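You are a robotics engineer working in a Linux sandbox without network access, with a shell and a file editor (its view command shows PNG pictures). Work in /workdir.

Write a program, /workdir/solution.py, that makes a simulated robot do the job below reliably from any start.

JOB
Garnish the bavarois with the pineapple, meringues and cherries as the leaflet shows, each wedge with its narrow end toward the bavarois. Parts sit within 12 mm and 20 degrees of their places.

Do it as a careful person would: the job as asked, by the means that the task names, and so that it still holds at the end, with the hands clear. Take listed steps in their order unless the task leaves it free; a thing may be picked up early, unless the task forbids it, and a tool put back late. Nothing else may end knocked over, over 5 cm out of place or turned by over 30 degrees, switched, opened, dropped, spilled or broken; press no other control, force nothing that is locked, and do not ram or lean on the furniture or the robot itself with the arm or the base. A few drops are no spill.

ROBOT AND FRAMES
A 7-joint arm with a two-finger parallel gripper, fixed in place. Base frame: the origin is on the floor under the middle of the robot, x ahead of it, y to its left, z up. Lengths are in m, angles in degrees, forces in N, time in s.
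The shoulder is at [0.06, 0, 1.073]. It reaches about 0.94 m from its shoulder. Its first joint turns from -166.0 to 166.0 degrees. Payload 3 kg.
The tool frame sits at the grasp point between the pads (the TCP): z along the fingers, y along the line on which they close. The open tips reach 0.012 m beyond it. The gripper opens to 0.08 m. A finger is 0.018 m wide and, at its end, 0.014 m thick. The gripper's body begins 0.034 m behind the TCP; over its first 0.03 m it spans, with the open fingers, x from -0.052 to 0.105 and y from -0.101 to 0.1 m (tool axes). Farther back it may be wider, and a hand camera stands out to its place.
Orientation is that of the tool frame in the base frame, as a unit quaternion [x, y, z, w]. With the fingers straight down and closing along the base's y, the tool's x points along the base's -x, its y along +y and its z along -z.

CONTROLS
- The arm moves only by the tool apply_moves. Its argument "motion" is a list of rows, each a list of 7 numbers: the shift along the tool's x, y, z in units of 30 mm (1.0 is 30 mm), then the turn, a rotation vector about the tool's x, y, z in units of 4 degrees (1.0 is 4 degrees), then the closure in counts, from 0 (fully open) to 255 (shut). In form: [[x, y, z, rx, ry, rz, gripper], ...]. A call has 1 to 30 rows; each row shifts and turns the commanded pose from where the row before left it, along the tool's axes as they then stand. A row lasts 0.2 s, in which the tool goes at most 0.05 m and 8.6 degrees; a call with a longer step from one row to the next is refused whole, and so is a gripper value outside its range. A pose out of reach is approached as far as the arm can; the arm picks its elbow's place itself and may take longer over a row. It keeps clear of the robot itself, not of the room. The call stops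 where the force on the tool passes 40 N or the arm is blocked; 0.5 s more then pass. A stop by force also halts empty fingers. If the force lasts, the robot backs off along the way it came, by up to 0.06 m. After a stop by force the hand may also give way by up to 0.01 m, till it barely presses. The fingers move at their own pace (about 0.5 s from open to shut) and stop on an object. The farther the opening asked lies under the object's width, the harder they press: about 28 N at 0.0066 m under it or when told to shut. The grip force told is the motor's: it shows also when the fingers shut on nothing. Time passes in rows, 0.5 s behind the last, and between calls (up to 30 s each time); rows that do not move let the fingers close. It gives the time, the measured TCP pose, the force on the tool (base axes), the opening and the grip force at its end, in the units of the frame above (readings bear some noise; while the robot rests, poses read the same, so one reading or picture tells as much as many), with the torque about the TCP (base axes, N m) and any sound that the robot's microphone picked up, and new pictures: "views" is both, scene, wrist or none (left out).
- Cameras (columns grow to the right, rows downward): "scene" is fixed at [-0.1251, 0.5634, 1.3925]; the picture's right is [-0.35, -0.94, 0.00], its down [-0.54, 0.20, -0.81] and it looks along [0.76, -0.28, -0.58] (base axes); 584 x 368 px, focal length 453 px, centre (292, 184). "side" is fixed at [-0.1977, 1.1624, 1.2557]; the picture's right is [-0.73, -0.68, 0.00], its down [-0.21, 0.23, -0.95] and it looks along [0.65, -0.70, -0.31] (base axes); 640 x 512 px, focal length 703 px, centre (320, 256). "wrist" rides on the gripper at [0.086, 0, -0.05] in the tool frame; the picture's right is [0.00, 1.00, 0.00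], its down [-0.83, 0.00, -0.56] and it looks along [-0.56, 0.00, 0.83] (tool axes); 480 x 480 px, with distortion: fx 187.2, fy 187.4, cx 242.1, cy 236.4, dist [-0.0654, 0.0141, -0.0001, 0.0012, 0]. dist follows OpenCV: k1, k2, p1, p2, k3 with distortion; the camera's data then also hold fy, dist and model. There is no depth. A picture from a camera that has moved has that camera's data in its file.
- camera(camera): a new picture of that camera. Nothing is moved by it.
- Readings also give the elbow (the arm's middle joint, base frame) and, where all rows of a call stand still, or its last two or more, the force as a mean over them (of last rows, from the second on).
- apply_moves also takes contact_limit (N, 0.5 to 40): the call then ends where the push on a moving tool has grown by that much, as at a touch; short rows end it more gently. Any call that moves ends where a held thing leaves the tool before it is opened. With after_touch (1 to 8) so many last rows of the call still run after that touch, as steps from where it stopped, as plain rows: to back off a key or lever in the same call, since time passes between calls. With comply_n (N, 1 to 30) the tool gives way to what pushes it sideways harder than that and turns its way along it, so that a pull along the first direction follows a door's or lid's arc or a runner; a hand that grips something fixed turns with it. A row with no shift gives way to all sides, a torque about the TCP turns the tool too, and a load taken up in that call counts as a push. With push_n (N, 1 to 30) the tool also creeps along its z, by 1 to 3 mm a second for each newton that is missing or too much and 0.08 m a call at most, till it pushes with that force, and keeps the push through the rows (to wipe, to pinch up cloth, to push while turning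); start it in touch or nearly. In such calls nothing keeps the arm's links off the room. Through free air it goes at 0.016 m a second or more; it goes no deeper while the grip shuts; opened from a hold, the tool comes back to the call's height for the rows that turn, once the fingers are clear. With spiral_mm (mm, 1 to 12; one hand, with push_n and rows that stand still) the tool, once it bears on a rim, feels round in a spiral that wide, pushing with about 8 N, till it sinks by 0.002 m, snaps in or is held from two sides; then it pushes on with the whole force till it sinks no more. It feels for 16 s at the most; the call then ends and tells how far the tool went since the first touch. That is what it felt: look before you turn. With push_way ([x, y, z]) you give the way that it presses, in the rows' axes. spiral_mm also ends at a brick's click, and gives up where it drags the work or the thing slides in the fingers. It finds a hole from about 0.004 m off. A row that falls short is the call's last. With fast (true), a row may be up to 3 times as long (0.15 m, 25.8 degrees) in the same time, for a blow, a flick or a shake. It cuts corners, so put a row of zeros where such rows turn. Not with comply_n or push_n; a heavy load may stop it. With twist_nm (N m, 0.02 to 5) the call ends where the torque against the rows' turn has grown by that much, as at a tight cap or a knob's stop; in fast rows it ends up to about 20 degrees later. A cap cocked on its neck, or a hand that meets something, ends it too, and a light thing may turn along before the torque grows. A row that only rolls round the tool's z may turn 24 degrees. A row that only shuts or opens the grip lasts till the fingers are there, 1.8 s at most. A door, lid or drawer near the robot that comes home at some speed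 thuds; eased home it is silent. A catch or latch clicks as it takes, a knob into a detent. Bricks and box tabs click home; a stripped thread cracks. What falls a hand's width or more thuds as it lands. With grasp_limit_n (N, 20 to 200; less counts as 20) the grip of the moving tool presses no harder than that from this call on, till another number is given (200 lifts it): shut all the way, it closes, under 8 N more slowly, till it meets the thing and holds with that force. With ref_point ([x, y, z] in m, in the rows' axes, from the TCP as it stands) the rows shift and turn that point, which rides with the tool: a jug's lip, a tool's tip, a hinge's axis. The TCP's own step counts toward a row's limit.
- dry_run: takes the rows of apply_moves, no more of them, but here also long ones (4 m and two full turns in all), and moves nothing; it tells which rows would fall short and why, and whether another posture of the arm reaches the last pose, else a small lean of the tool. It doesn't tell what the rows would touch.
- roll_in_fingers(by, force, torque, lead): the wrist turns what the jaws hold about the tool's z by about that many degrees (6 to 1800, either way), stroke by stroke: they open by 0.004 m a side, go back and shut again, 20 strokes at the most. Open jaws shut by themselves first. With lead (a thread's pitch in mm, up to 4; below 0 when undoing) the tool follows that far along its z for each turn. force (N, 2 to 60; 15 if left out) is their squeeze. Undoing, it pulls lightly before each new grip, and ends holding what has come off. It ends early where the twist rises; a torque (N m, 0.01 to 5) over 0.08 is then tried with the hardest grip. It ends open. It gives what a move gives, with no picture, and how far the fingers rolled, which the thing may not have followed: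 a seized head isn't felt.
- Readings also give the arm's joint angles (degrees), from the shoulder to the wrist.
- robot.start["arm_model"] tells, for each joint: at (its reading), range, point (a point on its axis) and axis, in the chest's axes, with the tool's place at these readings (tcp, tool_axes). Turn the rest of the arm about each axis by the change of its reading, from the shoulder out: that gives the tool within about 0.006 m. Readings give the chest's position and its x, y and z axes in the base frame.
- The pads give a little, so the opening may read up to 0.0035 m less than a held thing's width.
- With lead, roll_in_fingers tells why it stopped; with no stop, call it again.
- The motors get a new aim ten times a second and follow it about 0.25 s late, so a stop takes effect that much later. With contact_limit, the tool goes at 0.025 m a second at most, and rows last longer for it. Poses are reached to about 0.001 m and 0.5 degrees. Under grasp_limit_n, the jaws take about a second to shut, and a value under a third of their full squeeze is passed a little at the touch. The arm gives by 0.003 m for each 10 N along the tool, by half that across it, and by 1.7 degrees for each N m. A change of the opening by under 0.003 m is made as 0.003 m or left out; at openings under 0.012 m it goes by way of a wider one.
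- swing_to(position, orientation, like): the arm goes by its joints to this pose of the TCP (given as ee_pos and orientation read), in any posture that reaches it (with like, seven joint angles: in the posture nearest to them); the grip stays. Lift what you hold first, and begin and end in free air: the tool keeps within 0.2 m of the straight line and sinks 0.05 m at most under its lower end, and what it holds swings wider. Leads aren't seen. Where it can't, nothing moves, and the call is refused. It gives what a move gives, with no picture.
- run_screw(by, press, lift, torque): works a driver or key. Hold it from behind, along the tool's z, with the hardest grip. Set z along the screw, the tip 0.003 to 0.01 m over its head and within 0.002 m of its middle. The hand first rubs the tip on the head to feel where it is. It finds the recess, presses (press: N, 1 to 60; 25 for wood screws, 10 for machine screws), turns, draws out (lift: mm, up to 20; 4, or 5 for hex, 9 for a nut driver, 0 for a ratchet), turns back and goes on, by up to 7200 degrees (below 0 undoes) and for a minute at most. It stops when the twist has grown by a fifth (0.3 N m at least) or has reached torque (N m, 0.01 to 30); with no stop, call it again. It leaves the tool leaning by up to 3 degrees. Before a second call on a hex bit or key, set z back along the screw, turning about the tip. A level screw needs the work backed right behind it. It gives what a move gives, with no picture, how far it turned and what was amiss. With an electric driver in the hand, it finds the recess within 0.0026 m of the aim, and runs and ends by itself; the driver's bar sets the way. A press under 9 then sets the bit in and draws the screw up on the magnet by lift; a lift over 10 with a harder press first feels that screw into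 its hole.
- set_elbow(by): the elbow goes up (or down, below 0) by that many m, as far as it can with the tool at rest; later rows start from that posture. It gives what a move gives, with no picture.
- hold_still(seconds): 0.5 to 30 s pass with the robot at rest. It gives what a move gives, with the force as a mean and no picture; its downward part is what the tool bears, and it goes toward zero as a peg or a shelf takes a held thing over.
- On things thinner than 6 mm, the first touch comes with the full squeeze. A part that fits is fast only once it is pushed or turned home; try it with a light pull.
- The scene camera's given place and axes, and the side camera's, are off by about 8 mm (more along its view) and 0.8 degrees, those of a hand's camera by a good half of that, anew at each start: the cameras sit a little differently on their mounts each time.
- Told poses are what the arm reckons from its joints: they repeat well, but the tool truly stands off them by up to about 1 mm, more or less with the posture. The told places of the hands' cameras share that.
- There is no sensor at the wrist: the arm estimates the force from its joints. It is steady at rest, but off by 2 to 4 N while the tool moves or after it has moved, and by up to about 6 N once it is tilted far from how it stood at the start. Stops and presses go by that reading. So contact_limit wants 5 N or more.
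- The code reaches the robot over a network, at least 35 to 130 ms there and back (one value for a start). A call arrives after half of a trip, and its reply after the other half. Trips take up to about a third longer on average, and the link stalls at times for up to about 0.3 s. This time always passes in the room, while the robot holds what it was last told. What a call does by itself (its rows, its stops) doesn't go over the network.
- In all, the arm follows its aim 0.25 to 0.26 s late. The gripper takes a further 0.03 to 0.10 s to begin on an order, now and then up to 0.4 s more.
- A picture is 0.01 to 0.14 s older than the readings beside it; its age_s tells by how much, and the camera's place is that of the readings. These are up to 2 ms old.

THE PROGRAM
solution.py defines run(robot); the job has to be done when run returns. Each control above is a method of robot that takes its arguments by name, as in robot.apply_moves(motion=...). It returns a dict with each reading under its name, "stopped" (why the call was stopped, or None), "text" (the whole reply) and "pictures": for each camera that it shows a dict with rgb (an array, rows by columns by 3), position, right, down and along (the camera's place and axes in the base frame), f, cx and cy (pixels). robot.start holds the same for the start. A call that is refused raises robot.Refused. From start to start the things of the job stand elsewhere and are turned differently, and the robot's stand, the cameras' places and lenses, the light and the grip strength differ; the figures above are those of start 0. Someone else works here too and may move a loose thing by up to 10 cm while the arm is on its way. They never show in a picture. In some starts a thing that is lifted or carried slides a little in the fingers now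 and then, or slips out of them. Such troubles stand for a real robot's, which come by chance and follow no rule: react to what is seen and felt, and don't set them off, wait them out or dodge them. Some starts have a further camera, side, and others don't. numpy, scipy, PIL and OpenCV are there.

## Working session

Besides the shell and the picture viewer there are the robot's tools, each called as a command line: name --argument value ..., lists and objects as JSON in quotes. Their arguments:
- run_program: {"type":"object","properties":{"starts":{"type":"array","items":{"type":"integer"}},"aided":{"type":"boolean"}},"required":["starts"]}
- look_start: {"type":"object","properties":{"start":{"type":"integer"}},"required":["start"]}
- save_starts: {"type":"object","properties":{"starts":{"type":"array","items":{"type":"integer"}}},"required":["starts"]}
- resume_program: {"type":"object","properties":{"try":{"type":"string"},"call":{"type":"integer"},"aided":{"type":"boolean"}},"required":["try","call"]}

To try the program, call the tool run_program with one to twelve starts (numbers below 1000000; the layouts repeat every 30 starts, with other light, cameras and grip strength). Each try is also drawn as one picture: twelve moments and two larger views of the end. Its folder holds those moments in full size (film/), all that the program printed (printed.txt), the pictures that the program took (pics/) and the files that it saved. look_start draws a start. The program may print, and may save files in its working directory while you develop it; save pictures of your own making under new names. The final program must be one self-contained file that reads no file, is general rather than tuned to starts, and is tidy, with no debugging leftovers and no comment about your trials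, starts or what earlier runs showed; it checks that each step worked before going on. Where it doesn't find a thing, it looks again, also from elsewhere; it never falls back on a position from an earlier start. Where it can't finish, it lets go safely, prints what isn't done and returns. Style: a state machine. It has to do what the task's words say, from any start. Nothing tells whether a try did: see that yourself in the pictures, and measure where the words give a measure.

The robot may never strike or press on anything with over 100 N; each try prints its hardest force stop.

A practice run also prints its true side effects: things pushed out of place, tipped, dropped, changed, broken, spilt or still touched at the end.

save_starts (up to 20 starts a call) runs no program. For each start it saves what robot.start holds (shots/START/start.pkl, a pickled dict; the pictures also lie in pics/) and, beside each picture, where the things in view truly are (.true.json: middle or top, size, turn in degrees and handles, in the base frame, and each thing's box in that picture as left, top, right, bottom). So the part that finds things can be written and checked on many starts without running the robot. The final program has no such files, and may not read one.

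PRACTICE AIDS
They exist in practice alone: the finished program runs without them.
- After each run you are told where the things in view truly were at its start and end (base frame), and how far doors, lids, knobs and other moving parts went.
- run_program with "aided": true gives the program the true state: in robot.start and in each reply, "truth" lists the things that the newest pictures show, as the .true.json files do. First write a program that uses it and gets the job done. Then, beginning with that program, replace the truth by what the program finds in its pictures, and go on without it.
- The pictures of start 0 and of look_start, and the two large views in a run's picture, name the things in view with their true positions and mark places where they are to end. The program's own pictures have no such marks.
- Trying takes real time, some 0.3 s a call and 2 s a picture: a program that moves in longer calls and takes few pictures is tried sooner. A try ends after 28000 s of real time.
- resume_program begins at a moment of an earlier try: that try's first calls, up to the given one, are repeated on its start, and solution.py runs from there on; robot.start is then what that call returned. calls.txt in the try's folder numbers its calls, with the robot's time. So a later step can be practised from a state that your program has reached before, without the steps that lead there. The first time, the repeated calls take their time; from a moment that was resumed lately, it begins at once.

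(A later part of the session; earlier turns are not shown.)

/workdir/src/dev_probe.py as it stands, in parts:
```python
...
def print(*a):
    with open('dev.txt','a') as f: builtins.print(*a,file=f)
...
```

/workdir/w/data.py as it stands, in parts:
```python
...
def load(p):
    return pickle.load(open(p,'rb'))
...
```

```bash
cd /workdir; cat src/c_view.py
```

```text
# --------------------------------------------------------------------------
# Pictures
# --------------------------------------------------------------------------

def smooth(image, sigma):
    return cv2.GaussianBlur(image, (0, 0), sigma)


def ramp(values, low, high):
    return np.clip((values - low) / (high - low), 0.0, 1.0)


def pixels_at(image, pixels, fill=0.0):
    """The image's values at (column, row) pairs."""
    flat = np.ascontiguousarray(pixels.reshape(-1, pixels.shape[-2], 2), np.float32)
    values = cv2.remap(image, flat, None, cv2.INTER_LINEAR, borderMode=cv2.BORDER_CONSTANT, borderValue=fill)
    return values.reshape(pixels.shape[:-1])


def level_grid(middle, half, cell):
    """A square of points round the middle, at its height."""
    steps = cell * np.arange(-round(half / cell), round(half / cell) + 1)
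    x, y = np.meshgrid(steps, steps)
    return middle + np.dstack([x, y, np.zeros_like(x)])


def ring_mean(image, inner, outer, cell):
    """For each cell of a level grid, the mean over a ring round it."""
    radius = level_distance(level_grid(np.zeros(3), outer, cell), np.zeros(3))
    kernel = ((radius >= inner) & (radius <= outer)).astype(np.float32)
    return cv2.filter2D(image, -1, kernel / kernel.sum())


def peak(scores):
    return np.unravel_index(np.argmax(scores), scores.shape)


class View:
    """A picture, its camera's geometry and its colours as logarithms, which shade does not change.

    mount: how far the camera truly sits from its told place, as a shift and a turn in its own axes.
    """

    def __init__(self, picture, mount=np.zeros(6)):
        self.picture = picture
        self.mounted(mount)
        channels = np.log(smooth(np.asarray(picture["rgb"], np.float32), 0.6) + 4.0)
        self.light = channels[..., 1].copy()
        self.red, self.blue = channels[..., 0] - self.light, channels[..., 2] - self.light
        self.clear = np.ones_like(self.light)

    def mounted(self, mount):
        told = np.column_stack([self.picture[axis] for axis in ("right", "down", "along")])
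        self.position = np.asarray(self.picture["position"]) + told @ mount[:3]
        self.axes = told @ Rotation.from_rotvec(mount[3:], degrees=True).as_matrix()
        return self

    def project(self, points):
        """The pixels of these points; those outside the lens's field land outside the picture."""
        local = (points - self.position) @ self.axes
        ahead = local[..., 2] > 0.4 * np.linalg.norm(local, axis=-1)
        depth = np.where(ahead, local[..., 2], 1.0)
        x, y = local[..., 0] / depth, local[..., 1] / depth
        lens = self.picture
        if lens.get("dist") is not None:
            k1, k2, p1, p2, k3 = lens["dist"]
            r2 = x * x + y * y
            gain = 1 + r2 * (k1 + r2 * (k2 + r2 * k3))
            x, y = (x * gain + 2 * p1 * x * y + p2 * (r2 + 2 * x * x),
                    y * gain + 2 * p2 * x * y + p1 * (r2 + 2 * y * y))
        pixels = np.stack([lens["f"] * x + lens["cx"], lens.get("fy", lens["f"]) * y + lens["cy"]], axis=-1)
        return np.where(ahead[..., None], pixels, -1000.0)

    def sample(self, image, points, fill=0.0):
        return pixels_at(image, self.project(points), fill)

    def cover(self, points):
        """Mark what lies behind the convex body with these points as hidden."""
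        pixels = self.project(points)
        pixels = pixels[pixels[:, 0] > -1000.0]
        if len(pixels) >= 3:
            cv2.fillConvexPoly(self.clear, cv2.convexHull(np.round(pixels).astype(np.int32)), 0.0)


FINGER_SHADE = np.vstack([box_points([-0.011, 0.011], [-0.002, 0.017], [0.014, -0.008]),
                          box_points([-0.012, 0.012], [0.004, 0.034], [-0.036])])
BODY_SHADE = box_points([-0.01, 0.023], np.linspace(-0.1, 0.1, 21), [-0.033, -0.06])


def wrist_view(reading, mount):
    """The hand camera's picture, with what the hand itself hides marked."""
    view = View(reading["pictures"]["wrist"], mount)
    axes = Rotation.from_quat(reading["orientation"]).as_matrix()
    finger = FINGER_SHADE + [0.0, reading["opening"] / 2, 0.0]
    for points in (finger, finger * [1, -1, 1], BODY_SHADE):
        view.cover(np.asarray(reading["ee_pos"]) + points @ axes.T)
    return view


# --------------------------------------------------------------------------
# Finding the plate, the leaflet and the trays
# --------------------------------------------------------------------------

PLATE_SCORE = 0.009


def find_plate(view, middle, half):
    """The likeliest middle of a teal plate under a yellow top, with its score."""
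    cell = 0.004
    grid = level_grid(at_height(middle, PLATE_RIM_Z), half + 0.16, cell)
    teal = view.sample(np.clip(view.blue - view.red, -0.3, 0.15), grid, -0.2)
    yellow = view.sample(np.clip(-view.blue - 0.15, 0.0, 0.27) * view.clear, grid + (TOP_Z - PLATE_RIM_Z) * UP)
    rim = ring_mean(teal, 0.105, 0.13, cell) - ring_mean(teal, 0.135, 0.16, cell)
    scores = np.maximum(rim, 0.0) * ring_mean(yellow, 0.0, 0.058, cell) * (level_distance(grid, middle) < half)
    return scores.max(), at_height(grid[peak(scores)], 0.0)


def find_hollows(view, middle):
    """The plate's site and the pixels of the four hollows' middles, or None."""
    cell, rim = 0.0005, 0.010
    grid = level_grid(at_height(middle, TOP_Z), 0.085, cell)
    orange = ramp(view.sample(view.red - view.blue, grid), 0.0, 1.6)
    spots = ring_mean(orange, 0.0, 0.008, cell) - ring_mean(orange, 0.012, 0.016, cell)
    middles = level_grid(grid[len(grid) // 2, len(grid) // 2], 0.025, 0.001)
    pattern = HOLLOW_RADIUS * unit(np.arange(0.0, 90.0, 1.5)[:, None] + 90.0 * np.arange(4))
    cells = (middles[:, :, None, None] + pattern - grid[0, 0])[..., :2] / cell
    scores = np.sort(pixels_at(spots, cells.reshape(len(middles), -1, 2)).reshape(cells.shape[:-1]))[..., :3].mean(-1)
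    row, column, turn = peak(scores)
    if scores.max() < 0.08:
        return None
    circle = unit(np.arange(0.0, 360.0, 7.5))
    pixels = []
    for hollow in middles[row, column] + pattern[turn]:
        for half, step in ((0.005, 0.0005), (0.0006, 0.0001)):
            tries = level_grid(hollow, half, step)
            outer, inner = (view.sample(view.light, tries[:, :, None] + r * circle) for r in (rim + 0.0008, rim - 0.0008))
            hollow = tries[peak(np.tanh(np.abs(outer - inner) / 0.12).mean(axis=-1))]
        pixels.append(view.project(hollow))
    return Site(at_height(middles[row, column], 0.0), bearing(pattern[turn, 0])), np.array(pixels)


def calibrate(sightings):
    """The hand camera's mount and the plate's site that fit the hollows in all views, and the misfit in pixels."""
    guess = sightings[0][1]

    def misfit(values):
        errors = []
        for view, site, pixels in sightings:
            yaw = values[8] + 90.0 * round((site.yaw - guess.yaw) / 90.0)
            hollows = [*values[6:8], TOP_Z] + HOLLOW_RADIUS * unit(yaw + 90.0 * np.arange(4))
            errors.append((view.mounted(values[:6]).project(hollows) - pixels).ravel() / 0.5)
        return np.concatenate(errors + [values[:3] / 0.004, values[3:6] / 0.4])

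    fit = least_squares(misfit, [*np.zeros(6), *guess.pos[:2], guess.yaw], loss="soft_l1",
                        x_scale=[0.001] * 3 + [0.3] * 3 + [0.001] * 2 + [1.0])
    return fit.x[:6], Site(at_height(fit.x[6:8], 0.0), fit.x[8]), 0.5 * np.median(np.abs(fit.fun[:-6]))


LEAFLET_PLATES = ((-0.1535, 0.190, 0.045, 0.0335),     # the drawn plates: middle and half axes on its face
                  (-0.026, 0.071, 0.0685, 0.051),
                  (0.1255, 0.0645, 0.0515, 0.0515))
LEAFLET_SCORE = 0.05


def leaflet_face(leaflet, marks):
    """The points at these (right, up) marks on the leaflet's face."""
    lean = np.radians(LEAFLET_LEAN)
    upward = np.sin(lean) * unit(leaflet.yaw + 90.0) + np.cos(lean) * UP
    return leaflet.pos + marks[:, :1] * unit(leaflet.yaw) + marks[:, 1:2] * upward


def leaflet_points(leaflet):
    right = np.linspace(-0.5, 0.5, 15) * (LEAFLET_WIDTH + 0.01)
    return leaflet_face(leaflet, box_points(right, np.linspace(0.0, LEAFLET_LENGTH, 11), [0.0]))


def find_leaflet(view, plate):
    """The leaflet's site, from the teal plates drawn on it, with its score."""
    circle = unit(np.arange(0.0, 360.0, 20.0))[:, :2]
    bands = ((0.88, 1.0), (1.15, -0.6), (0.4, -0.4))
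    marks = np.vstack([[u, v] + size * circle * [a, b] for u, v, a, b in LEAFLET_PLATES for size, _ in bands])
    weights = np.tile(np.repeat([w for _, w in bands], len(circle)), len(LEAFLET_PLATES)) / (3 * len(circle))
    teal = np.where(view.clear, np.clip(view.blue - view.red, -0.4, 0.1), -0.2).astype(np.float32)

    def best_of(grid, yaw):
        scores = view.sample(teal, leaflet_face(Site(grid.reshape(-1, 1, 3), yaw), marks), -0.2) @ weights
        return scores.max(), Site(grid.reshape(-1, 3)[scores.argmax()], yaw)

    grid = level_grid(at_height(plate.pos, TABLE_Z + 0.0015), 0.45, 0.01)
    facing = bearing(plate.pos - SHOULDER) - 90.0
    _, site = max((best_of(grid, facing + turn) for turn in np.arange(-75.0, 76.0, 5.0)), key=first)
    grid = level_grid(site.pos, 0.012, 0.002)
    return max((best_of(grid, site.yaw + turn) for turn in np.arange(-5.0, 5.1, 1.0)), key=first)


TRAY_SCORE = 0.5


def find_tray(view, near):
    """The site of the tray round this point, from the sharp lines of its rim, with its score."""
    cell = 0.001
    grid = level_grid(at_height(near, TRAY_RIM_Z - 0.002), 0.28, cell)
    light, seen = view.sample(view.light, grid), view.sample(view.clear, grid)
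    seen = cv2.erode(seen, np.ones((7, 7))) > 0.99
    lines = smooth(light, 1.0) - smooth(light, 3.0)
    slopes = [cv2.Sobel(lines, cv2.CV_32F, *order) / 8 for order in ((1, 0), (0, 1))]
    along = np.linspace(-0.85, 0.85, 16)[:, None]

    def best_of(middles, yaw):
        x, y = unit(yaw), unit(yaw + 90.0)
        sides = []
        for across, lengthwise, (reach, length) in ((x, y, TRAY_HALF), (y, x, TRAY_HALF[::-1])):
            crossing = np.abs(slopes[0] * across[0] + slopes[1] * across[1])
            parallel = np.abs(slopes[0] * lengthwise[0] + slopes[1] * lengthwise[1])
            edge = smooth(np.where(seen, np.tanh(np.maximum(crossing - 2 * parallel, 0) / 0.012), 0.3).astype(np.float32), 2.0)
            for side in (-1, 1):
                points = middles[:, :, None] + side * (reach - 0.003) * across + along * length * lengthwise
                sides.append(pixels_at(edge, (points - grid[0, 0])[..., :2] / cell).mean(axis=-1))
        scores = np.mean(sides, axis=0)
        return scores.max(), Site(at_height(middles[peak(scores)], TRAY_Z), yaw)

    middles = level_grid(grid[len(grid) // 2, len(grid) // 2], 0.11, 0.003)
    _, site = max((best_of(middles, yaw) for yaw in np.arange(0.0, 180.0, 3.0)), key=first)
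    middles = level_grid(site.pos, 0.004, 0.001)
    return max((best_of(middles, site.yaw + turn) for turn in np.arange(-2.0, 2.1, 0.5)), key=first)


# --------------------------------------------------------------------------
# Finding the garnishes
# --------------------------------------------------------------------------

PART_SCORES = {WEDGE: 0.22, MERINGUE: 0.28, RING: 0.22, CHERRY: 0.25}
EXPECTED_SHARE = 0.65       # of those scores is enough where such a part was before
SIGHT = 0.34                # parts are made out up to this far from the camera
FAIR_VIEW, GOOD_VIEW, FULL_VIEW = 0.7, 0.9, 0.98
GLINT = cv2.getStructuringElement(cv2.MORPH_ELLIPSE, (5, 5))
RIDGES = 8                  # round a meringue


def likeness(view, kind):
    """How much each pixel has this kind's colour, from 0 to 1. A meringue shares its pale one with the trays."""
    if kind is CHERRY:
        return ramp(view.red + 0.5 * np.minimum(view.blue, 0.0), 0.3, 0.7)
    if kind is MERINGUE:
        pale = ramp(view.blue, -0.65, -0.5) * ramp(view.red, -0.14, -0.06) * (1 - ramp(view.red, 0.35, 0.5))
        return pale * ramp(view.light - np.median(view.light), -1.0, -0.7)
    yellow = -view.blue - np.maximum(view.red - 0.4, 0.0)
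    span = int(np.clip(2.6 * view.picture["f"] * RING.width / (view.position[2] - TRAY_Z), 61, 241)) | 1
    ground = cv2.medianBlur(np.uint8(255 * ramp(yellow, -0.1, 0.6)), span) * np.float32(0.7 / 255) - 0.1
    return cv2.morphologyEx(ramp(yellow - ground, 0.25, 0.65), cv2.MORPH_CLOSE, GLINT)


def outline(view, part, above=0.0, count=48):
    """Evenly spread pixels on the outline of the part above this height, and the outward normals there."""
    hull = np.maximum(part.kind.hull, [-1.0, -1.0, above])
    points = part.pos + hull @ Rotation.from_euler("z", part.yaw, degrees=True).as_matrix().T
    corners = cv2.convexHull(view.project(points).astype(np.float32))[:, 0]
    sides = np.roll(corners, -1, axis=0) - corners
    lengths = np.linalg.norm(sides, axis=1) + 1e-9
    ends = np.cumsum(lengths)
    spread = (np.arange(count) + 0.5) / count * ends[-1]
    side = np.searchsorted(ends, spread)
    forward = sides[side] / lengths[side, None]
    pixels = corners[side] + forward * (spread - ends[side] + lengths[side])[:, None]
    return pixels, forward @ [[0.0, -1.0], [1.0, 0.0]]


def rosette_scores(view, image, spots):
    """For each spot, how much the surface of a meringue there looks pale and ridged all round; about 1 for a true one."""
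    angles = np.arange(0.0, 360.0, 45.0 / RIDGES)
    rings = ((0.0128, 0.008), (0.0115, 0.011), (0.0098, 0.014), (0.008, 0.017), (0.006, 0.02))
    points = spots[..., None, None, :] + np.array([r * unit(angles) + z * UP for r, z in rings])
    sight = view.position - spots.reshape(-1, 3).mean(axis=0) - 0.014 * UP
    facing = (0.85 * unit(angles) + 0.52 * UP) @ sight > 0.35 * np.linalg.norm(sight)
    pixels = view.project(points)
    light = pixels_at(view.light, pixels)
    ripple = light - (np.roll(light, 4, axis=-1) + np.roll(light, -4, axis=-1)) / 2

    def nearby_mean(values):
        return uniform_filter1d(values.mean(axis=-2), 17, mode="wrap")[..., facing]

    in_step = np.abs(nearby_mean(ripple * np.exp(1j * RIDGES * np.radians(angles))))
    ridged = (in_step / (np.sqrt(np.abs(nearby_mean(ripple ** 2))) + 0.01)).mean(axis=-1)
    pale = pixels_at(image, pixels)[..., facing].mean(axis=(-2, -1))
    return ridged / 0.4 * ramp(pale, 0.4, 0.8)


def outline_scores(view, image, part, shifts, above=0.0):
    """For each shift of the part, how well the picture shows its outline there; 1 at best."""
    pixels, normals = outline(view, part, above)
    middle = part.pos + part.kind.height / 2 * UP
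    pixels = pixels + (view.project(middle + shifts) - view.project(middle))[..., None, :]

    def across(channel, out):
        return pixels_at(channel, pixels + out * normals)

    def edge(out):
        steps = [weight * (across(channel, out - 1.3) - across(channel, out + 1.3))
                 for weight, channel in ((1.0, view.light), (2.0, view.red), (2.0, view.blue))]
        return np.tanh(np.linalg.norm(steps, axis=0) / 0.15)

    seen = across(view.clear, 1.0) + 1e-6
    share = np.minimum(seen.mean(axis=-1) / 0.7, 1.0)
    if part.kind is MERINGUE:
        sharpness = np.average((edge(-1.3) + edge(0.3)) / 2 - 0.7 * edge(3.5), axis=-1, weights=seen)
        return share * sharpness * rosette_scores(view, image, part.pos + shifts)
    band = 0.0044 * view.picture["f"] / np.linalg.norm(middle - view.position)
    profile = [across(image, out) for out in np.linspace(-band, band, 8)]
    overhang = 2 * np.mean(profile, axis=0) - 1
    even, square, contrast = (np.average(values, axis=-1, weights=seen)
                              for values in (overhang, overhang ** 2, profile[0] - profile[-1]))
    misfit = np.sqrt(square - 0.75 * even ** 2)     # blur gives an even overhang, which counts less
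    return share * (1 - 2 * misfit) * ramp(contrast, 0.35, 0.75)


def fit_part(view, image, part):
    """The part moved and turned to where its outline fits best, with its score."""
    def fit(start, turn, half, step):
        shifts = level_grid(np.zeros(3), half, step)
        turned = replace(start, yaw=start.yaw + turn)
        scores = outline_scores(view, image, turned, shifts)
        if start.kind is WEDGE:     # seen at a flat angle, its wet sides mirror the plate
            scores = np.maximum(scores, outline_scores(view, image, turned, shifts, WEDGE.height) - 0.08)
        return scores.max(), replace(turned, pos=start.pos + shifts[peak(scores)])

    if part.kind is not WEDGE:
        return fit(fit(part, 0.0, 0.015, 0.0015)[1], 0.0, 0.002, 0.0004)
    rough = sorted((fit(part, turn, 0.0075, 0.00125) for turn in np.arange(0.0, 360.0, 10.0)), key=first, reverse=True)
    return max((fit(guess, turn, 0.0016, 0.0004) for _, guess in rough[:3] for turn in np.arange(-6.0, 6.1, 1.5)), key=first)


def likely_spots(view, image, kind, middle, half):
    """Where parts of this kind may stand near middle: patches of their colour, or of edges that run all ways."""
    cell, size = 0.0015, kind.width / 2
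    grid = level_grid(middle, half + 0.04, cell)
    pixels = view.project(grid + 0.45 * kind.height * UP)
    plan = pixels_at(image, pixels)
    if kind is MERINGUE:
        slopes = np.gradient(pixels_at(view.light, pixels))
        x, y = slopes * cv2.erode(plan, np.ones((3, 3))) / np.maximum(np.hypot(*slopes), 0.03)
        xx, xy, yy = (smooth(term, 0.7 * size / cell) for term in (x * x, x * y, y * y))
        scores = xx + yy - np.hypot(xx - yy, 2 * xy)
    else:
        hole = 0.45 * size if kind is RING else 0.0
        scores = ring_mean(plan, hole, size, cell) - 0.7 * ring_mean(plan, 1.5 * size, 1.5 * size + 0.006, cell)
    tops = (scores >= cv2.dilate(scores, np.ones((11, 11)))) & (scores > 0.2) & (level_distance(grid, middle) < half)
    return grid[tops][np.argsort(-scores[tops])[:20]]


def expected(part, known):
    return any(part.matches(other, 0.008, 20.0) for other in known)


def find_parts(view, kind, middle, half, floor=None, known=()):
    """Parts of this kind near middle, as (score, part). floor gives the height on which they stand, else middle's."""
    image = likeness(view, kind) * view.clear
    known = [part for part in known if part.kind is kind]
    fresh = [Part(kind, at_height(pos, floor(pos)) if floor else pos) for pos in likely_spots(view, image, kind, middle, half)]
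    found = []
    for start in known + fresh:
        if any(level_distance(start.pos, part.pos) < 0.008 for _, part in found):
            continue
        score, part = fit_part(view, image, start)
        if score > PART_SCORES[kind] * (EXPECTED_SHARE if expected(part, known) else 1.0):
            found.append((score, part))
    return found


def exposure(view, part):
    """How much of the part the picture would show well, from 0 to 1."""
    offset = part.pos - view.position
    near = 1 - ramp(np.linalg.norm(offset), SIGHT - 0.03, SIGHT + 0.07)
    steep = 1 - ramp(np.hypot(*offset[:2]) / max(-offset[2], 0.001), 1.2, 2.2)
    points = part.pos + revolved([(part.kind.radius, 0.0), (0.7 * part.kind.radius, 0.9 * part.kind.height)])
    return min(near, steep, view.sample(view.clear, points).mean())


def overlap(a, b):
    return np.linalg.norm(a.pos - b.pos) < 0.35 * (a.kind.width + b.kind.width)


def observe(world, view):
    """Bring the world's parts into line with a picture of the hand's camera; gives the parts that it shows.

    A part that should be in full view and isn't found is struck off; a half-hidden one is kept as it was.
    """
    found, due = [], []

    def scan(level, half, floor, parts):
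        due.extend(part for part in parts if exposure(view, part) > FULL_VIEW)
        known = [part for part in parts if exposure(view, part) > FAIR_VIEW]
        for kind in STEPS:
            found.extend((score, part) for score, part in find_parts(view, kind, level, half, floor, known)
                         if exposure(view, part) > (FAIR_VIEW if expected(part, known) else GOOD_VIEW)
                         and (kind is not MERINGUE or world.could_hold(part.pos)))

    if world.leaflet:
        view.cover(leaflet_points(world.leaflet))
    on_top = [part for part in world.parts if part.pos[2] > TOP_Z - 0.01]
    if view.position[2] > TOP_Z + 0.04:
        scan(at_height(world.plate.pos, TOP_Z), TOP_RADIUS - 0.004, world.top_under, on_top)
    view.cover(world.plate.pos + revolved([(FOOT_RADIUS - 0.002, PLATE_Z), (TOP_RADIUS + 0.001, TOP_Z)]))
    for part in on_top:
        view.cover(part.pos + 1.1 * part.kind.hull)
    reach = np.sqrt(max(SIGHT ** 2 - (view.position[2] - TRAY_Z) ** 2, 0.0))
    scan(at_height(view.position, TRAY_Z), reach, world.floor_under, [part for part in world.parts if part not in on_top])

    shown = []
    for _, part in sorted(found, key=lambda fit: (fit[1].kind is not RING, fit[1].kind is MERINGUE, -fit[0])):
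        if sum(other.kind is part.kind for other in shown) < part.kind.count and not any(overlap(part, o) for o in shown):
            shown.append(part)
    unseen = [part for part in world.parts if not any(overlap(part, other) for other in shown)]
    world.parts = shown + [part for part in unseen if part not in due]
    world.traces += [part for part in unseen if part in due]
    return shown


def tray_hints(world, view):
    """Points on the table round which a distant picture shows most pineapple or cherries, the best first."""
    view.cover(world.plate.pos + revolved([(PLATE_RADIUS, PLATE_Z), (TOP_RADIUS, TOP_Z)]))
    if world.leaflet:
        view.cover(leaflet_points(world.leaflet))
    hints = []
    for kind in (WEDGE, CHERRY):
        points = np.array([part.pos for _, part in find_parts(view, kind, at_height(world.plate.pos, TRAY_Z), 0.55)])
        for point in points:
            company = level_distance(points, point) < 0.14
            hints.append((company.sum(), points[company].mean(axis=0)))
    return [point for _, point in sorted(hints, key=first, reverse=True)]
```

```bash
cd /workdir; cat src/dev_wrap.py src/dev_probe2.py w/mk.py w/mkprobe2.py; cat /tmp/plan.py; ls runs | tail -30; cat w/show.py
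```

```text
import pickle, builtins, traceback
_NAMES={'pineapple wedge':WEDGE,'meringue':MERINGUE,'pineapple ring':RING,'cocktail cherry':CHERRY}
_TAG={'find_plate':'overview','measure_plate':'calib','find_trays':'tray','approach':'hover','align':'near','inspect':'check','place':'carry'}
def _p(*a):
    with open('dev.txt','a') as f: builtins.print(*a,file=f)
class _Proxy:
    def __init__(s,robot): s._r=robot; s.start=robot.start; s.Refused=robot.Refused; s.log=[('start',robot.start)]; s.tag=''; s.truth=robot.start.get('truth',[]); s.last=robot.start
    def __getattr__(s,name):
        def call(**kw):
            r=getattr(s._r,name)(**kw)
            if name=='camera': r={**{k:v for k,v in s.last.items()},**{k:v for k,v in r.items() if v is not None}}
            else: s.last=r
            s.truth=r.get('truth',s.truth); s.log.append((s.tag,r))
            odd=[l for l in r['text'].split('\n') if l.split(':')[0] not in s.start and not l.startswith(('joints allow','mean force'))]
            if name!='camera' and (r.get('stopped') or odd): _p('   !',s.tag,r.get('clock'),r.get('ee_pos'),r.get('ft_force'),r.get('opening'),r.get('grasp_force'),odd)
            return r
        return call
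def run(robot):
    px=_Proxy(robot); job=Job(px)
    def near(kind,pos):
        c=[t for t in px.truth if _NAMES.get(t['name']) is kind]
        return min(c,key=lambda t:np.linalg.norm(np.array(t['centre'])-pos),default=None)
    def err(part):
        t=near(part.kind,part.pos)
        if t is None: return '-'
        return '%s%s%s'%((1000*(t['centre']-part.pos)[:2]).round(1),' y%.0f'%wrap(t['yaw']-part.yaw) if part.kind is WEDGE else '',' tilt%d'%t['tilt'] if t['tilt']>4 else '')
    def wrapf(name,f):
        def g():
            px.tag=_TAG.get(name,name); n0=len(px.log); nxt=f(); t=job.transfer; x=''; h=job.hand
            if name=='choose' and nxt is State.APPROACH: x='%s %s -> %s cost %.2f lean %d h %.1f turn %d %d'%(t.part.kind.name,t.part.pos.round(3),t.place.pos.round(3),t.cost,t.pick.lean,1000*(t.pick.pos[2]-t.part.pos[2]),t.pick.turn,t.put.turn)
            if name in('approach','align'): x='err '+err(t.part)
            if name in('grasp','carry'):
                th=near(job.kind,h.measured()[0])
                x='open %.1f/%.1f'%(1000*h.opening,h.reading['grasp_force'])+(' rel %s tilt %d'%((h.measured()[1].T@(th['centre']-h.measured()[0])*1000).round(1),th['tilt']) if th else '')
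            if name=='inspect': x='placed '+err(t.place)
            if name=='measure_plate': x='mount %s %s'%((1000*h.mount[:3]).round(1),h.mount[3:].round(2))
            if name in('find_trays','search','inspect','recover','approach','align'): x+=' n '+''.join(str(k.count-job.world.missing(k)) for k in STEPS)
            _p('%5.0f %4d %-8s> %-8s %s'%(h.reading['clock'],n0,name[:8],nxt.name[:8].lower(),x)); return nxt
        return g
    for st in State:
        if hasattr(job,st.name.lower()): setattr(job,st.name.lower(),wrapf(st.name.lower(),getattr(job,st.name.lower())))
    try: job.run()
    finally: pickle.dump(px.log,open('log.pkl','wb'))


import pickle
_N={'pineapple wedge':WEDGE,'meringue':MERINGUE,'pineapple ring':RING,'cocktail cherry':CHERRY}
def run(robot):
    lay=LAYOUTS[tuple(robot.start['ee_pos'])] if tuple(robot.start['ee_pos']) in LAYOUTS else None
    h=Hand(robot); W=World(plate=Site(np.array([*lay['plate'],0.0]),lay['yaw']),leaflet=Site(np.array([*lay['leaf'][:2],TABLE_Z]),lay['leaf'][2]))
    W.parts=[Part(_N[n],at_height(c,TRAY_Z),y) for n,c,y in lay['things']]
    rng=np.random.default_rng(int(1e4*abs(robot.start['ee_pos'][0])))
    out=open('dev.txt','w')
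    def truth(part,new=False):
        T=robot.camera(camera='wrist')['truth'] if new else h.reading['truth']
        c=[t for t in T if _N.get(t['name']) is part.kind]
        return min(c,key=lambda t:level_distance(np.array(t['centre']),part.pos))
    for idx,part in enumerate(W.parts):
        k=part.kind
        if k.name not in PLAN: continue
        first_time=True
        for rep in range(REPS[k.name]):
            lean,gap,dx,ask,end=PLAN[k.name](rng,rep)
            def pose_for():
                hs=[part.yaw+end,part.yaw+end+180*(end%180!=0)] if k is WEDGE else np.arange(0,360,10.)
                def mk(hd):
                    p=grasp_pose(part,hd,lean,gap/1000); return replace(p,pos=p.pos+dx/1000*unit(hd))
                c,p=min(((grasp_cost(W,grasp_pose(part,hd,lean,0.003),k,part)+0.002*abs(mk(hd).turn-h.pose.turn),mk(hd)) for hd in hs),key=first)
                return p if np.isfinite(c) else None
            p=pose_for()
            if p is None: continue
            h.ask_opening(open_width(k)); h.grip_limit=200
            h.move(route(W,h.pose,p.raised(0.035),open_width(k)))
            if first_time:
                for _ in range(6):
                    t=truth(part,True); moved=level_distance(np.array(t['centre']),part.pos)>0.003
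                    part.pos,part.yaw=at_height(t['centre'],TRAY_Z),t['yaw']
                    if not moved and _>0: break
                first_time=False; p=pose_for()
                if p is None: continue
                h.move(route(W,h.pose,p.raised(0.035),open_width(k)))
            ok=h.move([p],0.005,contact_limit=8)
            t0=truth(part); z=h.reading['ee_pos'][2]-p.pos[2]; c0=h.reading['clock']
            if ok:
                h.grip(ask/1000); o,f,dt=h.opening,h.reading['grasp_force'],h.reading['clock']-c0; t1=truth(part)
                h.move([p.raised(0.012)],0.012); t2=truth(part); o2,f2=h.opening,h.reading['grasp_force']
                h.move([p.raised(0.001)],0.004,contact_limit=8)
                d=1000*(np.array(t1['centre'])-t0['centre'])
                print('%s%d rep %d lean %d end %d gap %.1f dx %.1f ask %.1f z %.1f | %.1f/%.1f %.1fs then %.1f/%.1f | moved %.0f %.0f yaw %.0f up %.0f tilt %d size %s'%(k.name,idx,rep,lean,end,gap,dx,ask,1000*z,1000*o,f,dt,1000*o2,f2,d@unit(p.heading),d@unit(p.heading+90),wrap(t1['yaw']-t0['yaw']),1000*(t2['centre'][2]-t0['centre'][2]),t2['tilt'],t2['size']==t0['size']),file=out,flush=True)
            else: print(k.name,idx,'touch lean %d gap %.1f z %.1f'%(lean,gap,1000*z),file=out,flush=True)
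            h.grip(open_width(k)); h.move([h.pose.raised(0.035)],0.02)
            t=truth(part); part.pos,part.yaw=at_height(t['centre'],TRAY_Z),t['yaw']
            if t['tilt']>10 or (ok and f2<1): break
import sys; sys.path.insert(0,'/workdir/w')
from build import source
P=['a_head','b_plan','c_view','d_job']+([] if 'final' in sys.argv else ['dev_wrap'])
s=source(P); compile(s,'solution.py','exec'); open('/workdir/solution.py','w').write(s); print(len(s.split('\n')),'lines')
import sys,pickle; sys.path.insert(0,'/workdir/w')
from build import source
L=pickle.load(open('w/layouts.pkl','rb')); D={}
for s,l in L.items():
    d=pickle.load(open(f'shots/{s}/start.pkl','rb'))
    D[tuple(d['ee_pos'])]=dict(plate=[float(x) for x in l['plate']],yaw=float(l['yaw']),leaf=[round(float(x),3) for x in l['leaf']],things=[(t['name'],t['centre'],t['yaw']) for t in l['things'] if t['name'] in('pineapple wedge','meringue','pineapple ring','cocktail cherry')])
print([s for s,l in L.items() if len([t for t in l['things'] if t['name'] in('pineapple wedge','meringue','pineapple ring','cocktail cherry')])==13])
open('solution.py','w').write(source(['a_head','b_plan','c_view','d_job','dev_probe2'])+'LAYOUTS='+repr(D)+'\n'+open(sys.argv[1]).read())
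PLAN={'meringue':lambda r,rep:(r.choice([0,0,20,20,20,35]),r.choice([1.5,3,4.5,6]) ,r.choice([-4,-2,0,2,4,6]),23.8,0),
      'cocktail':None,
      'cherry':lambda r,rep:(r.choice([0,20]),5,r.choice([-2,0,2]),r.choice([17.5,17,16.5,16,15.5,15,14.5]),0),
      'wedge':lambda r,rep:(r.choice([0,20]),r.choice([2,5]),r.choice([-2,0,2]),r.choice([23,22,21,20,19]),r.choice([0,180,0,180,90])),
      'ring':lambda r,rep:(0,4,0,[49,48,47,46][rep],0)}
REPS={'meringue':2,'cherry':2,'wedge':2,'ring':4}
006_start25
007_start25
008_start15
008_start20
008_start22
008_start4
009_start22
010_start22
011_start22
012_start15
012_start22
012_start4
013_start4
014_start15
014_start20
014_start4
015_start0
016_start0
017_start1
017_start2
017_start20
017_start24
017_start29
017_start3
018_start15
018_start2
018_start22
018_start29
018_start3
018_start4
# show.py run idx... : wrist pictures of a log (full or crop round x,y,z with -c)
import sys; sys.path.insert(0,'/workdir/w')
from data import *; from build import *; from calib import calib; from mont import mont
import cv2
a=sys.argv[1:]; c=None
if '-c' in a: i=a.index('-c'); c=np.array(eval(a[i+1])); del a[i:i+2]
L=load(glob.glob(f'/workdir/runs/{a[0]}*/log.pkl')[0]); S=module(); mount=calib(S,L)[0]; ims=[]
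for i in map(int,a[1:]):
    while not L[i][1].get('pictures'): i+=1
    t,r=L[i]; v=S.wrist_view(r,mount); im=v.picture['rgb'].copy()
    if c is not None:
        m=v.project(c); h=0.04*187/np.linalg.norm(c-v.position)
        im=cv2.warpAffine(im,np.array([[h/120,0,m[0]-h],[0,h/120,m[1]-h]]),(240,240),flags=cv2.INTER_CUBIC|cv2.WARP_INVERSE_MAP)
    else: im=cv2.resize(im,(400,400),interpolation=cv2.INTER_AREA)
    cv2.putText(im,'%d %s'%(i,t),(2,12),0,0.45,(255,0,0)); ims.append(im)
cv2.imwrite('/tmp/m.png',mont(ims,min(len(ims),5 if c is not None else 3))[...,::-1])
```

```bash
cd /workdir; for s in 29 22 2; do echo == $s; cut -c1-110 runs/018_start$s/dev.txt; done; python3 - <<'E'
import pickle
L=pickle.load(open('w/layouts.pkl','rb'))
for s in (0,2,22,29):
    print(s,{t['name']:t['size'] for t in L[s]['things'] if t['name'] in('pineapple wedge','meringue','pineapple ring','cocktail cherry')})
E
```

```text
== 29
ring0 rep 0 lean 0 end 0 gap 4.0 dx 0.0 ask 49.0 z 0.5 | 50.4/9.5 1.7s then 50.4/9.7 | moved 0 0 yaw 0 up 12 t
ring0 rep 1 lean 0 end 0 gap 4.0 dx 0.0 ask 48.0 z 0.1 | 49.6/13.6 1.4s then 49.6/13.6 | moved 0 0 yaw 1 up 12
ring0 rep 2 lean 0 end 0 gap 4.0 dx 0.0 ask 47.0 z -0.7 | 49.0/16.5 1.2s then 49.0/16.0 | moved 0 0 yaw 0 up 1
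ring0 rep 3 lean 0 end 0 gap 4.0 dx 0.0 ask 46.0 z -0.4 | 48.6/16.5 1.4s then 48.6/16.8 | moved -0 -1 yaw 0 up
wedge1 rep 0 lean 0 end 180 gap 2.0 dx 2.0 ask 20.0 z -1.3 | 22.8/19.7 1.3s then 22.8/19.5 | moved 0 -1 yaw 0 
wedge1 rep 1 lean 0 end 0 gap 2.0 dx -2.0 ask 21.0 z -0.5 | 23.2/14.5 1.2s then 23.2/14.0 | moved 0 0 yaw -1 u
meringue2 rep 0 lean 20 end 0 gap 3.0 dx 4.0 ask 23.8 z -0.1 | 24.1/0.0 2.1s then 24.1/0.1 | moved 0 -2 yaw 2 
cherry3 rep 0 lean 20 end 0 gap 5.0 dx 2.0 ask 15.5 z -0.2 | 17.3/13.6 1.0s then 17.3/14.4 | moved 0 -1 yaw 0 
cherry3 rep 1 lean 20 end 0 gap 5.0 dx 0.0 ask 16.5 z 0.3 | 17.8/6.5 1.2s then 17.8/6.6 | moved 0 -1 yaw 0 up 
wedge4 rep 0 lean 20 end 0 gap 2.0 dx 0.0 ask 21.0 z -0.4 | 24.3/19.0 1.2s then 24.3/19.2 | moved -1 -0 yaw -1
wedge4 rep 1 lean 0 end 0 gap 2.0 dx 0.0 ask 21.0 z -0.3 | 24.0/20.1 1.1s then 24.0/20.0 | moved -1 -0 yaw 0 u
meringue5 rep 0 lean 20 end 0 gap 1.5 dx 6.0 ask 23.8 z 0.8 | 23.7/0.1 1.6s then 23.7/0.1 | moved 0 0 yaw 1 up
cherry6 rep 0 lean 0 end 0 gap 5.0 dx 2.0 ask 16.5 z 0.1 | 17.8/8.5 1.7s then 17.8/8.9 | moved 0 -1 yaw -1 up 
cherry6 rep 1 lean 0 end 0 gap 5.0 dx 0.0 ask 14.5 z -0.2 | 16.5/17.0 1.4s then 16.5/16.3 | moved 0 -1 yaw 0 u
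wedge7 rep 0 lean 0 end 90 gap 2.0 dx -2.0 ask 22.0 z -1.3 | 24.1/14.9 1.2s then 24.1/15.6 | moved -0 1 yaw 0 
wedge7 rep 1 lean 0 end 0 gap 5.0 dx 0.0 ask 19.0 z -0.4 | 22.6/21.1 1.7s then 22.6/21.1 | moved -1 -0 yaw -1 
meringue8 rep 0 lean 20 end 0 gap 6.0 dx -4.0 ask 23.8 z 0.2 | 24.8/3.0 1.0s then 24.8/4.0 | moved 1 -2 yaw 5 
meringue8 rep 1 lean 20 end 0 gap 3.0 dx -2.0 ask 23.8 z 0.1 | 24.8/8.2 1.2s then 25.0/8.6 | moved 0 0 yaw 0 u
cherry9 rep 0 lean 0 end 0 gap 5.0 dx -2.0 ask 15.0 z -0.2 | 17.3/14.5 1.2s then 17.3/15.4 | moved 0 0 yaw 0 u
cherry9 rep 1 lean 0 end 0 gap 5.0 dx 0.0 ask 17.0 z -0.4 | 18.0/8.0 1.4s then 18.0/8.0 | moved 0 -1 yaw 0 up 
wedge10 rep 1 lean 20 end 0 gap 5.0 dx 0.0 ask 22.0 z -0.4 | 24.3/14.5 1.1s then 24.3/14.1 | moved -1 1 yaw 0 
meringue11 rep 0 lean 20 end 0 gap 6.0 dx 0.0 ask 23.8 z 0.1 | 24.9/10.1 1.4s then 24.9/10.4 | moved 0 0 yaw -
meringue11 rep 1 lean 20 end 0 gap 3.0 dx 4.0 ask 23.8 z 1.0 | 24.4/6.5 1.7s then 24.4/6.4 | moved 1 1 yaw 2 u
cherry12 rep 0 lean 0 end 0 gap 5.0 dx -2.0 ask 14.5 z 0.6 | 16.5/16.6 1.1s then 16.5/16.2 | moved 0 1 yaw 0 u
cherry12 rep 1 lean 20 end 0 gap 5.0 dx -2.0 ask 16.5 z 0.6 | 17.7/4.6 1.0s then 17.7/4.9 | moved 1 0 yaw -1 u
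== 22
ring0 rep 0 lean 0 end 0 gap 4.0 dx 0.0 ask 49.0 z -0.4 | 50.2/3.3 1.2s then 50.2/3.2 | moved 0 0 yaw 0 up 13 
ring0 rep 1 lean 0 end 0 gap 4.0 dx 0.0 ask 48.0 z -0.9 | 49.9/3.8 1.2s then 49.9/4.1 | moved 1 -1 yaw -1 up 1
ring0 rep 2 lean 0 end 0 gap 4.0 dx 0.0 ask 47.0 z -1.1 | 49.3/6.2 1.2s then 49.3/6.7 | moved 0 0 yaw 0 up 13 
ring0 rep 3 lean 0 end 0 gap 4.0 dx 0.0 ask 46.0 z 0.8 | 48.6/9.0 1.7s then 48.6/9.1 | moved 0 0 yaw 0 up 12 t
wedge1 rep 0 lean 0 end 0 gap 2.0 dx 0.0 ask 20.0 z 0.2 | 24.0/14.5 1.2s then 24.0/14.6 | moved 0 0 yaw 0 up 1
wedge1 rep 1 lean 20 end 0 gap 5.0 dx 0.0 ask 19.0 z 0.6 | 24.0/17.1 1.2s then 24.0/16.4 | moved 0 0 yaw 0 up 
meringue2 rep 0 lean 35 end 0 gap 3.0 dx -2.0 ask 23.8 z 0.1 | 25.9/7.4 1.2s then 25.9/6.5 | moved 0 -1 yaw 1 
meringue2 rep 1 lean 20 end 0 gap 3.0 dx 4.0 ask 23.8 z 0.1 | 25.9/6.9 1.2s then 25.6/6.8 | moved -1 -1 yaw 2 
cherry3 rep 0 lean 20 end 0 gap 5.0 dx -2.0 ask 15.5 z 1.0 | 17.6/8.4 1.2s then 17.6/8.2 | moved 0 0 yaw 0 up 
cherry3 rep 1 lean 0 end 0 gap 5.0 dx -2.0 ask 14.5 z 0.4 | 17.6/11.8 1.2s then 17.6/11.6 | moved 0 0 yaw 0 up
wedge4 rep 0 lean 0 end 0 gap 5.0 dx 0.0 ask 22.0 z -0.4 | 24.3/6.7 1.2s then 24.3/7.3 | moved 0 0 yaw 0 up 12
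wedge4 rep 1 lean 0 end 180 gap 2.0 dx 2.0 ask 20.0 z -0.4 | 23.0/9.0 1.1s then 23.0/9.5 | moved 0 0 yaw 0 up 
meringue5 rep 0 lean 0 end 0 gap 4.5 dx 6.0 ask 23.8 z -0.6 | 26.2/9.0 1.1s then 26.2/8.9 | moved 1 -1 yaw 0 u
meringue5 rep 1 lean 20 end 0 gap 1.5 dx 0.0 ask 23.8 z -0.4 | 26.6/9.2 1.2s then 26.6/9.2 | moved 0 0 yaw 0 u
cherry6 rep 0 lean 0 end 0 gap 5.0 dx 2.0 ask 16.0 z -0.6 | 18.2/7.9 1.1s then 18.2/7.2 | moved 0 0 yaw 0 up 1
cherry6 rep 1 lean 0 end 0 gap 5.0 dx -2.0 ask 16.5 z -0.8 | 18.2/5.9 1.1s then 18.2/5.2 | moved 0 0 yaw 0 up 
wedge7 rep 0 lean 20 end 180 gap 5.0 dx -2.0 ask 20.0 z 0.0 | 24.3/14.0 1.7s then 24.3/14.0 | moved 1 -1 yaw 0
wedge7 rep 1 lean 20 end 180 gap 5.0 dx 0.0 ask 22.0 z 0.5 | 24.0/9.4 1.1s then 24.0/9.0 | moved 0 0 yaw 1 up 
meringue8 rep 0 lean 20 end 0 gap 3.0 dx -2.0 ask 23.8 z 0.7 | 25.9/7.0 1.2s then 25.9/7.1 | moved -0 1 yaw 0 
meringue8 rep 1 lean 0 end 0 gap 3.0 dx 2.0 ask 23.8 z -0.2 | 25.9/7.1 1.2s then 25.9/6.5 | moved 0 0 yaw 1 up
cherry9 rep 0 lean 20 end 0 gap 5.0 dx -2.0 ask 15.5 z -0.1 | 17.9/9.5 1.2s then 17.9/9.0 | moved 0 1 yaw 0 up
cherry9 rep 1 lean 0 end 0 gap 5.0 dx 2.0 ask 17.0 z 0.1 | 18.6/4.8 1.2s then 18.6/4.5 | moved 0 0 yaw 0 up 12
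meringue11 rep 0 lean 20 end 0 gap 1.5 dx 0.0 ask 23.8 z -0.1 | 26.2/7.1 1.2s then 26.2/7.6 | moved 0 0 yaw 0 
meringue11 rep 1 lean 0 end 0 gap 4.5 dx 2.0 ask 23.8 z -0.1 | 26.2/7.2 1.2s then 26.2/7.2 | moved 1 1 yaw 1 u
cherry12 rep 0 lean 20 end 0 gap 5.0 dx 2.0 ask 16.5 z -0.4 | 18.2/5.4 1.4s then 18.2/5.8 | moved 0 0 yaw 0 up
cherry12 rep 1 lean 0 end 0 gap 5.0 dx 2.0 ask 16.5 z -0.7 | 18.6/5.9 1.2s then 18.6/5.6 | moved 0 0 yaw 0 up 
== 2
ring 0 touch lean 0 gap 4.0 z 3.8
ring 0 touch lean 0 gap 4.0 z 4.2
ring 0 touch lean 0 gap 4.0 z 4.1
ring0 rep 3 lean 0 end 0 gap 4.0 dx 0.0 ask 46.0 z 3.1 | 49.6/18.3 1.7s then 49.6/17.9 | moved 0 1 yaw -1 up 5
wedge1 rep 0 lean 20 end 0 gap 5.0 dx -2.0 ask 21.0 z 0.5 | 23.6/11.2 1.3s then 23.6/11.1 | moved -1 -1 yaw -2
wedge1 rep 1 lean 20 end 90 gap 2.0 dx 2.0 ask 23.0 z 0.1 | 24.6/7.9 1.5s then 24.6/7.7 | moved 0 0 yaw -1 up 
meringue2 rep 0 lean 20 end 0 gap 6.0 dx -4.0 ask 23.8 z -0.1 | 25.8/8.2 1.3s then 25.8/8.5 | moved -0 1 yaw -
meringue2 rep 1 lean 20 end 0 gap 6.0 dx 2.0 ask 23.8 z -0.1 | 25.8/8.3 1.2s then 25.8/8.0 | moved 0 0 yaw -1 
cherry3 rep 0 lean 0 end 0 gap 5.0 dx 2.0 ask 14.5 z -0.5 | 17.0/11.9 1.4s then 17.0/11.6 | moved -0 1 yaw 0 u
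cherry3 rep 1 lean 0 end 0 gap 5.0 dx -2.0 ask 16.5 z -0.3 | 17.8/4.7 1.8s then 17.8/5.2 | moved -0 1 yaw 0 up
wedge4 rep 0 lean 0 end 0 gap 2.0 dx 0.0 ask 20.0 z -0.1 | 24.0/18.8 1.3s then 24.0/18.8 | moved -1 -1 yaw 0 u
wedge4 rep 1 lean 20 end 0 gap 2.0 dx 0.0 ask 21.0 z 0.0 | 24.2/14.8 1.3s then 24.2/15.3 | moved 0 0 yaw 0 up 
meringue5 rep 0 lean 20 end 0 gap 1.5 dx 0.0 ask 23.8 z 0.4 | 25.8/9.7 1.2s then 25.6/9.9 | moved 0 0 yaw 0 up
meringue5 rep 1 lean 0 end 0 gap 3.0 dx -2.0 ask 23.8 z 0.5 | 25.2/6.2 1.0s then 25.2/6.7 | moved 0 0 yaw 0 up
cherry6 rep 0 lean 20 end 0 gap 5.0 dx 0.0 ask 16.5 z 0.7 | 18.0/6.7 1.2s then 18.0/7.0 | moved 0 0 yaw -1 up 
cherry6 rep 1 lean 20 end 0 gap 5.0 dx 2.0 ask 15.0 z 0.9 | 17.6/11.0 1.2s then 17.6/11.7 | moved 0 0 yaw 0 up
wedge7 rep 0 lean 0 end 180 gap 5.0 dx 2.0 ask 20.0 z 0.6 | 22.8/14.3 1.3s then 22.8/14.2 | moved -0 -1 yaw 0 
wedge7 rep 1 lean 0 end 0 gap 2.0 dx 2.0 ask 22.0 z 0.1 | 24.8/12.1 1.2s then 24.8/11.5 | moved 0 0 yaw 0 up 1
meringue8 rep 0 lean 20 end 0 gap 6.0 dx 0.0 ask 23.8 z 1.1 | 25.8/7.6 1.2s then 25.8/7.7 | moved -0 1 yaw -1 
meringue8 rep 1 lean 0 end 0 gap 6.0 dx -4.0 ask 23.8 z 0.5 | 25.6/6.7 1.2s then 25.6/6.4 | moved 0 1 yaw 2 up
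cherry9 rep 0 lean 0 end 0 gap 5.0 dx -2.0 ask 17.0 z 0.7 | 18.0/5.3 1.3s then 18.0/5.8 | moved -0 1 yaw 0 up 
cherry9 rep 1 lean 0 end 0 gap 5.0 dx 2.0 ask 14.5 z 0.4 | 17.2/12.2 1.2s then 17.2/12.0 | moved -0 1 yaw 0 up
wedge10 rep 0 lean 20 end 180 gap 2.0 dx 0.0 ask 23.0 z -0.3 | 25.2/7.4 1.2s then 25.2/7.0 | moved 0 0 yaw -1 
wedge10 rep 1 lean 20 end 90 gap 2.0 dx 0.0 ask 21.0 z 0.3 | 24.0/14.8 1.2s then 24.0/14.3 | moved -1 -1 yaw 0
meringue11 rep 0 lean 20 end 0 gap 1.5 dx 2.0 ask 23.8 z 0.4 | 25.6/8.2 1.3s then 25.6/8.4 | moved 0 -1 yaw 0 
meringue11 rep 1 lean 20 end 0 gap 4.5 dx 0.0 ask 23.8 z 0.3 | 25.2/7.4 1.0s then 25.2/7.5 | moved 0 -1 yaw 0 
cherry12 rep 0 lean 0 end 0 gap 5.0 dx -2.0 ask 17.0 z -0.3 | 18.6/5.0 1.4s then 18.6/4.7 | moved 0 0 yaw 0 up
cherry12 rep 1 lean 20 end 0 gap 5.0 dx -2.0 ask 16.0 z -0.5 | 17.8/8.9 1.3s then 17.8/8.5 | moved -1 -0 yaw 0
0 {'pineapple ring': [0.054, 0.051, 0.015], 'pineapple wedge': [0.026, 0.027, 0.016], 'meringue': [0.028, 0.027, 0.027], 'cocktail cherry': [0.02, 0.02, 0.018]}
2 {'pineapple ring': [0.054, 0.051, 0.015], 'pineapple wedge': [0.026, 0.027, 0.016], 'meringue': [0.028, 0.027, 0.027], 'cocktail cherry': [0.02, 0.02, 0.018]}
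22 {'pineapple ring': [0.054, 0.051, 0.015], 'pineapple wedge': [0.026, 0.027, 0.016], 'meringue': [0.028, 0.027, 0.027], 'cocktail cherry': [0.02, 0.02, 0.018]}
29 {'pineapple ring': [0.054, 0.051, 0.015], 'pineapple wedge': [0.026, 0.027, 0.016], 'meringue': [0.028, 0.027, 0.027], 'cocktail cherry': [0.02, 0.02, 0.018]}
```

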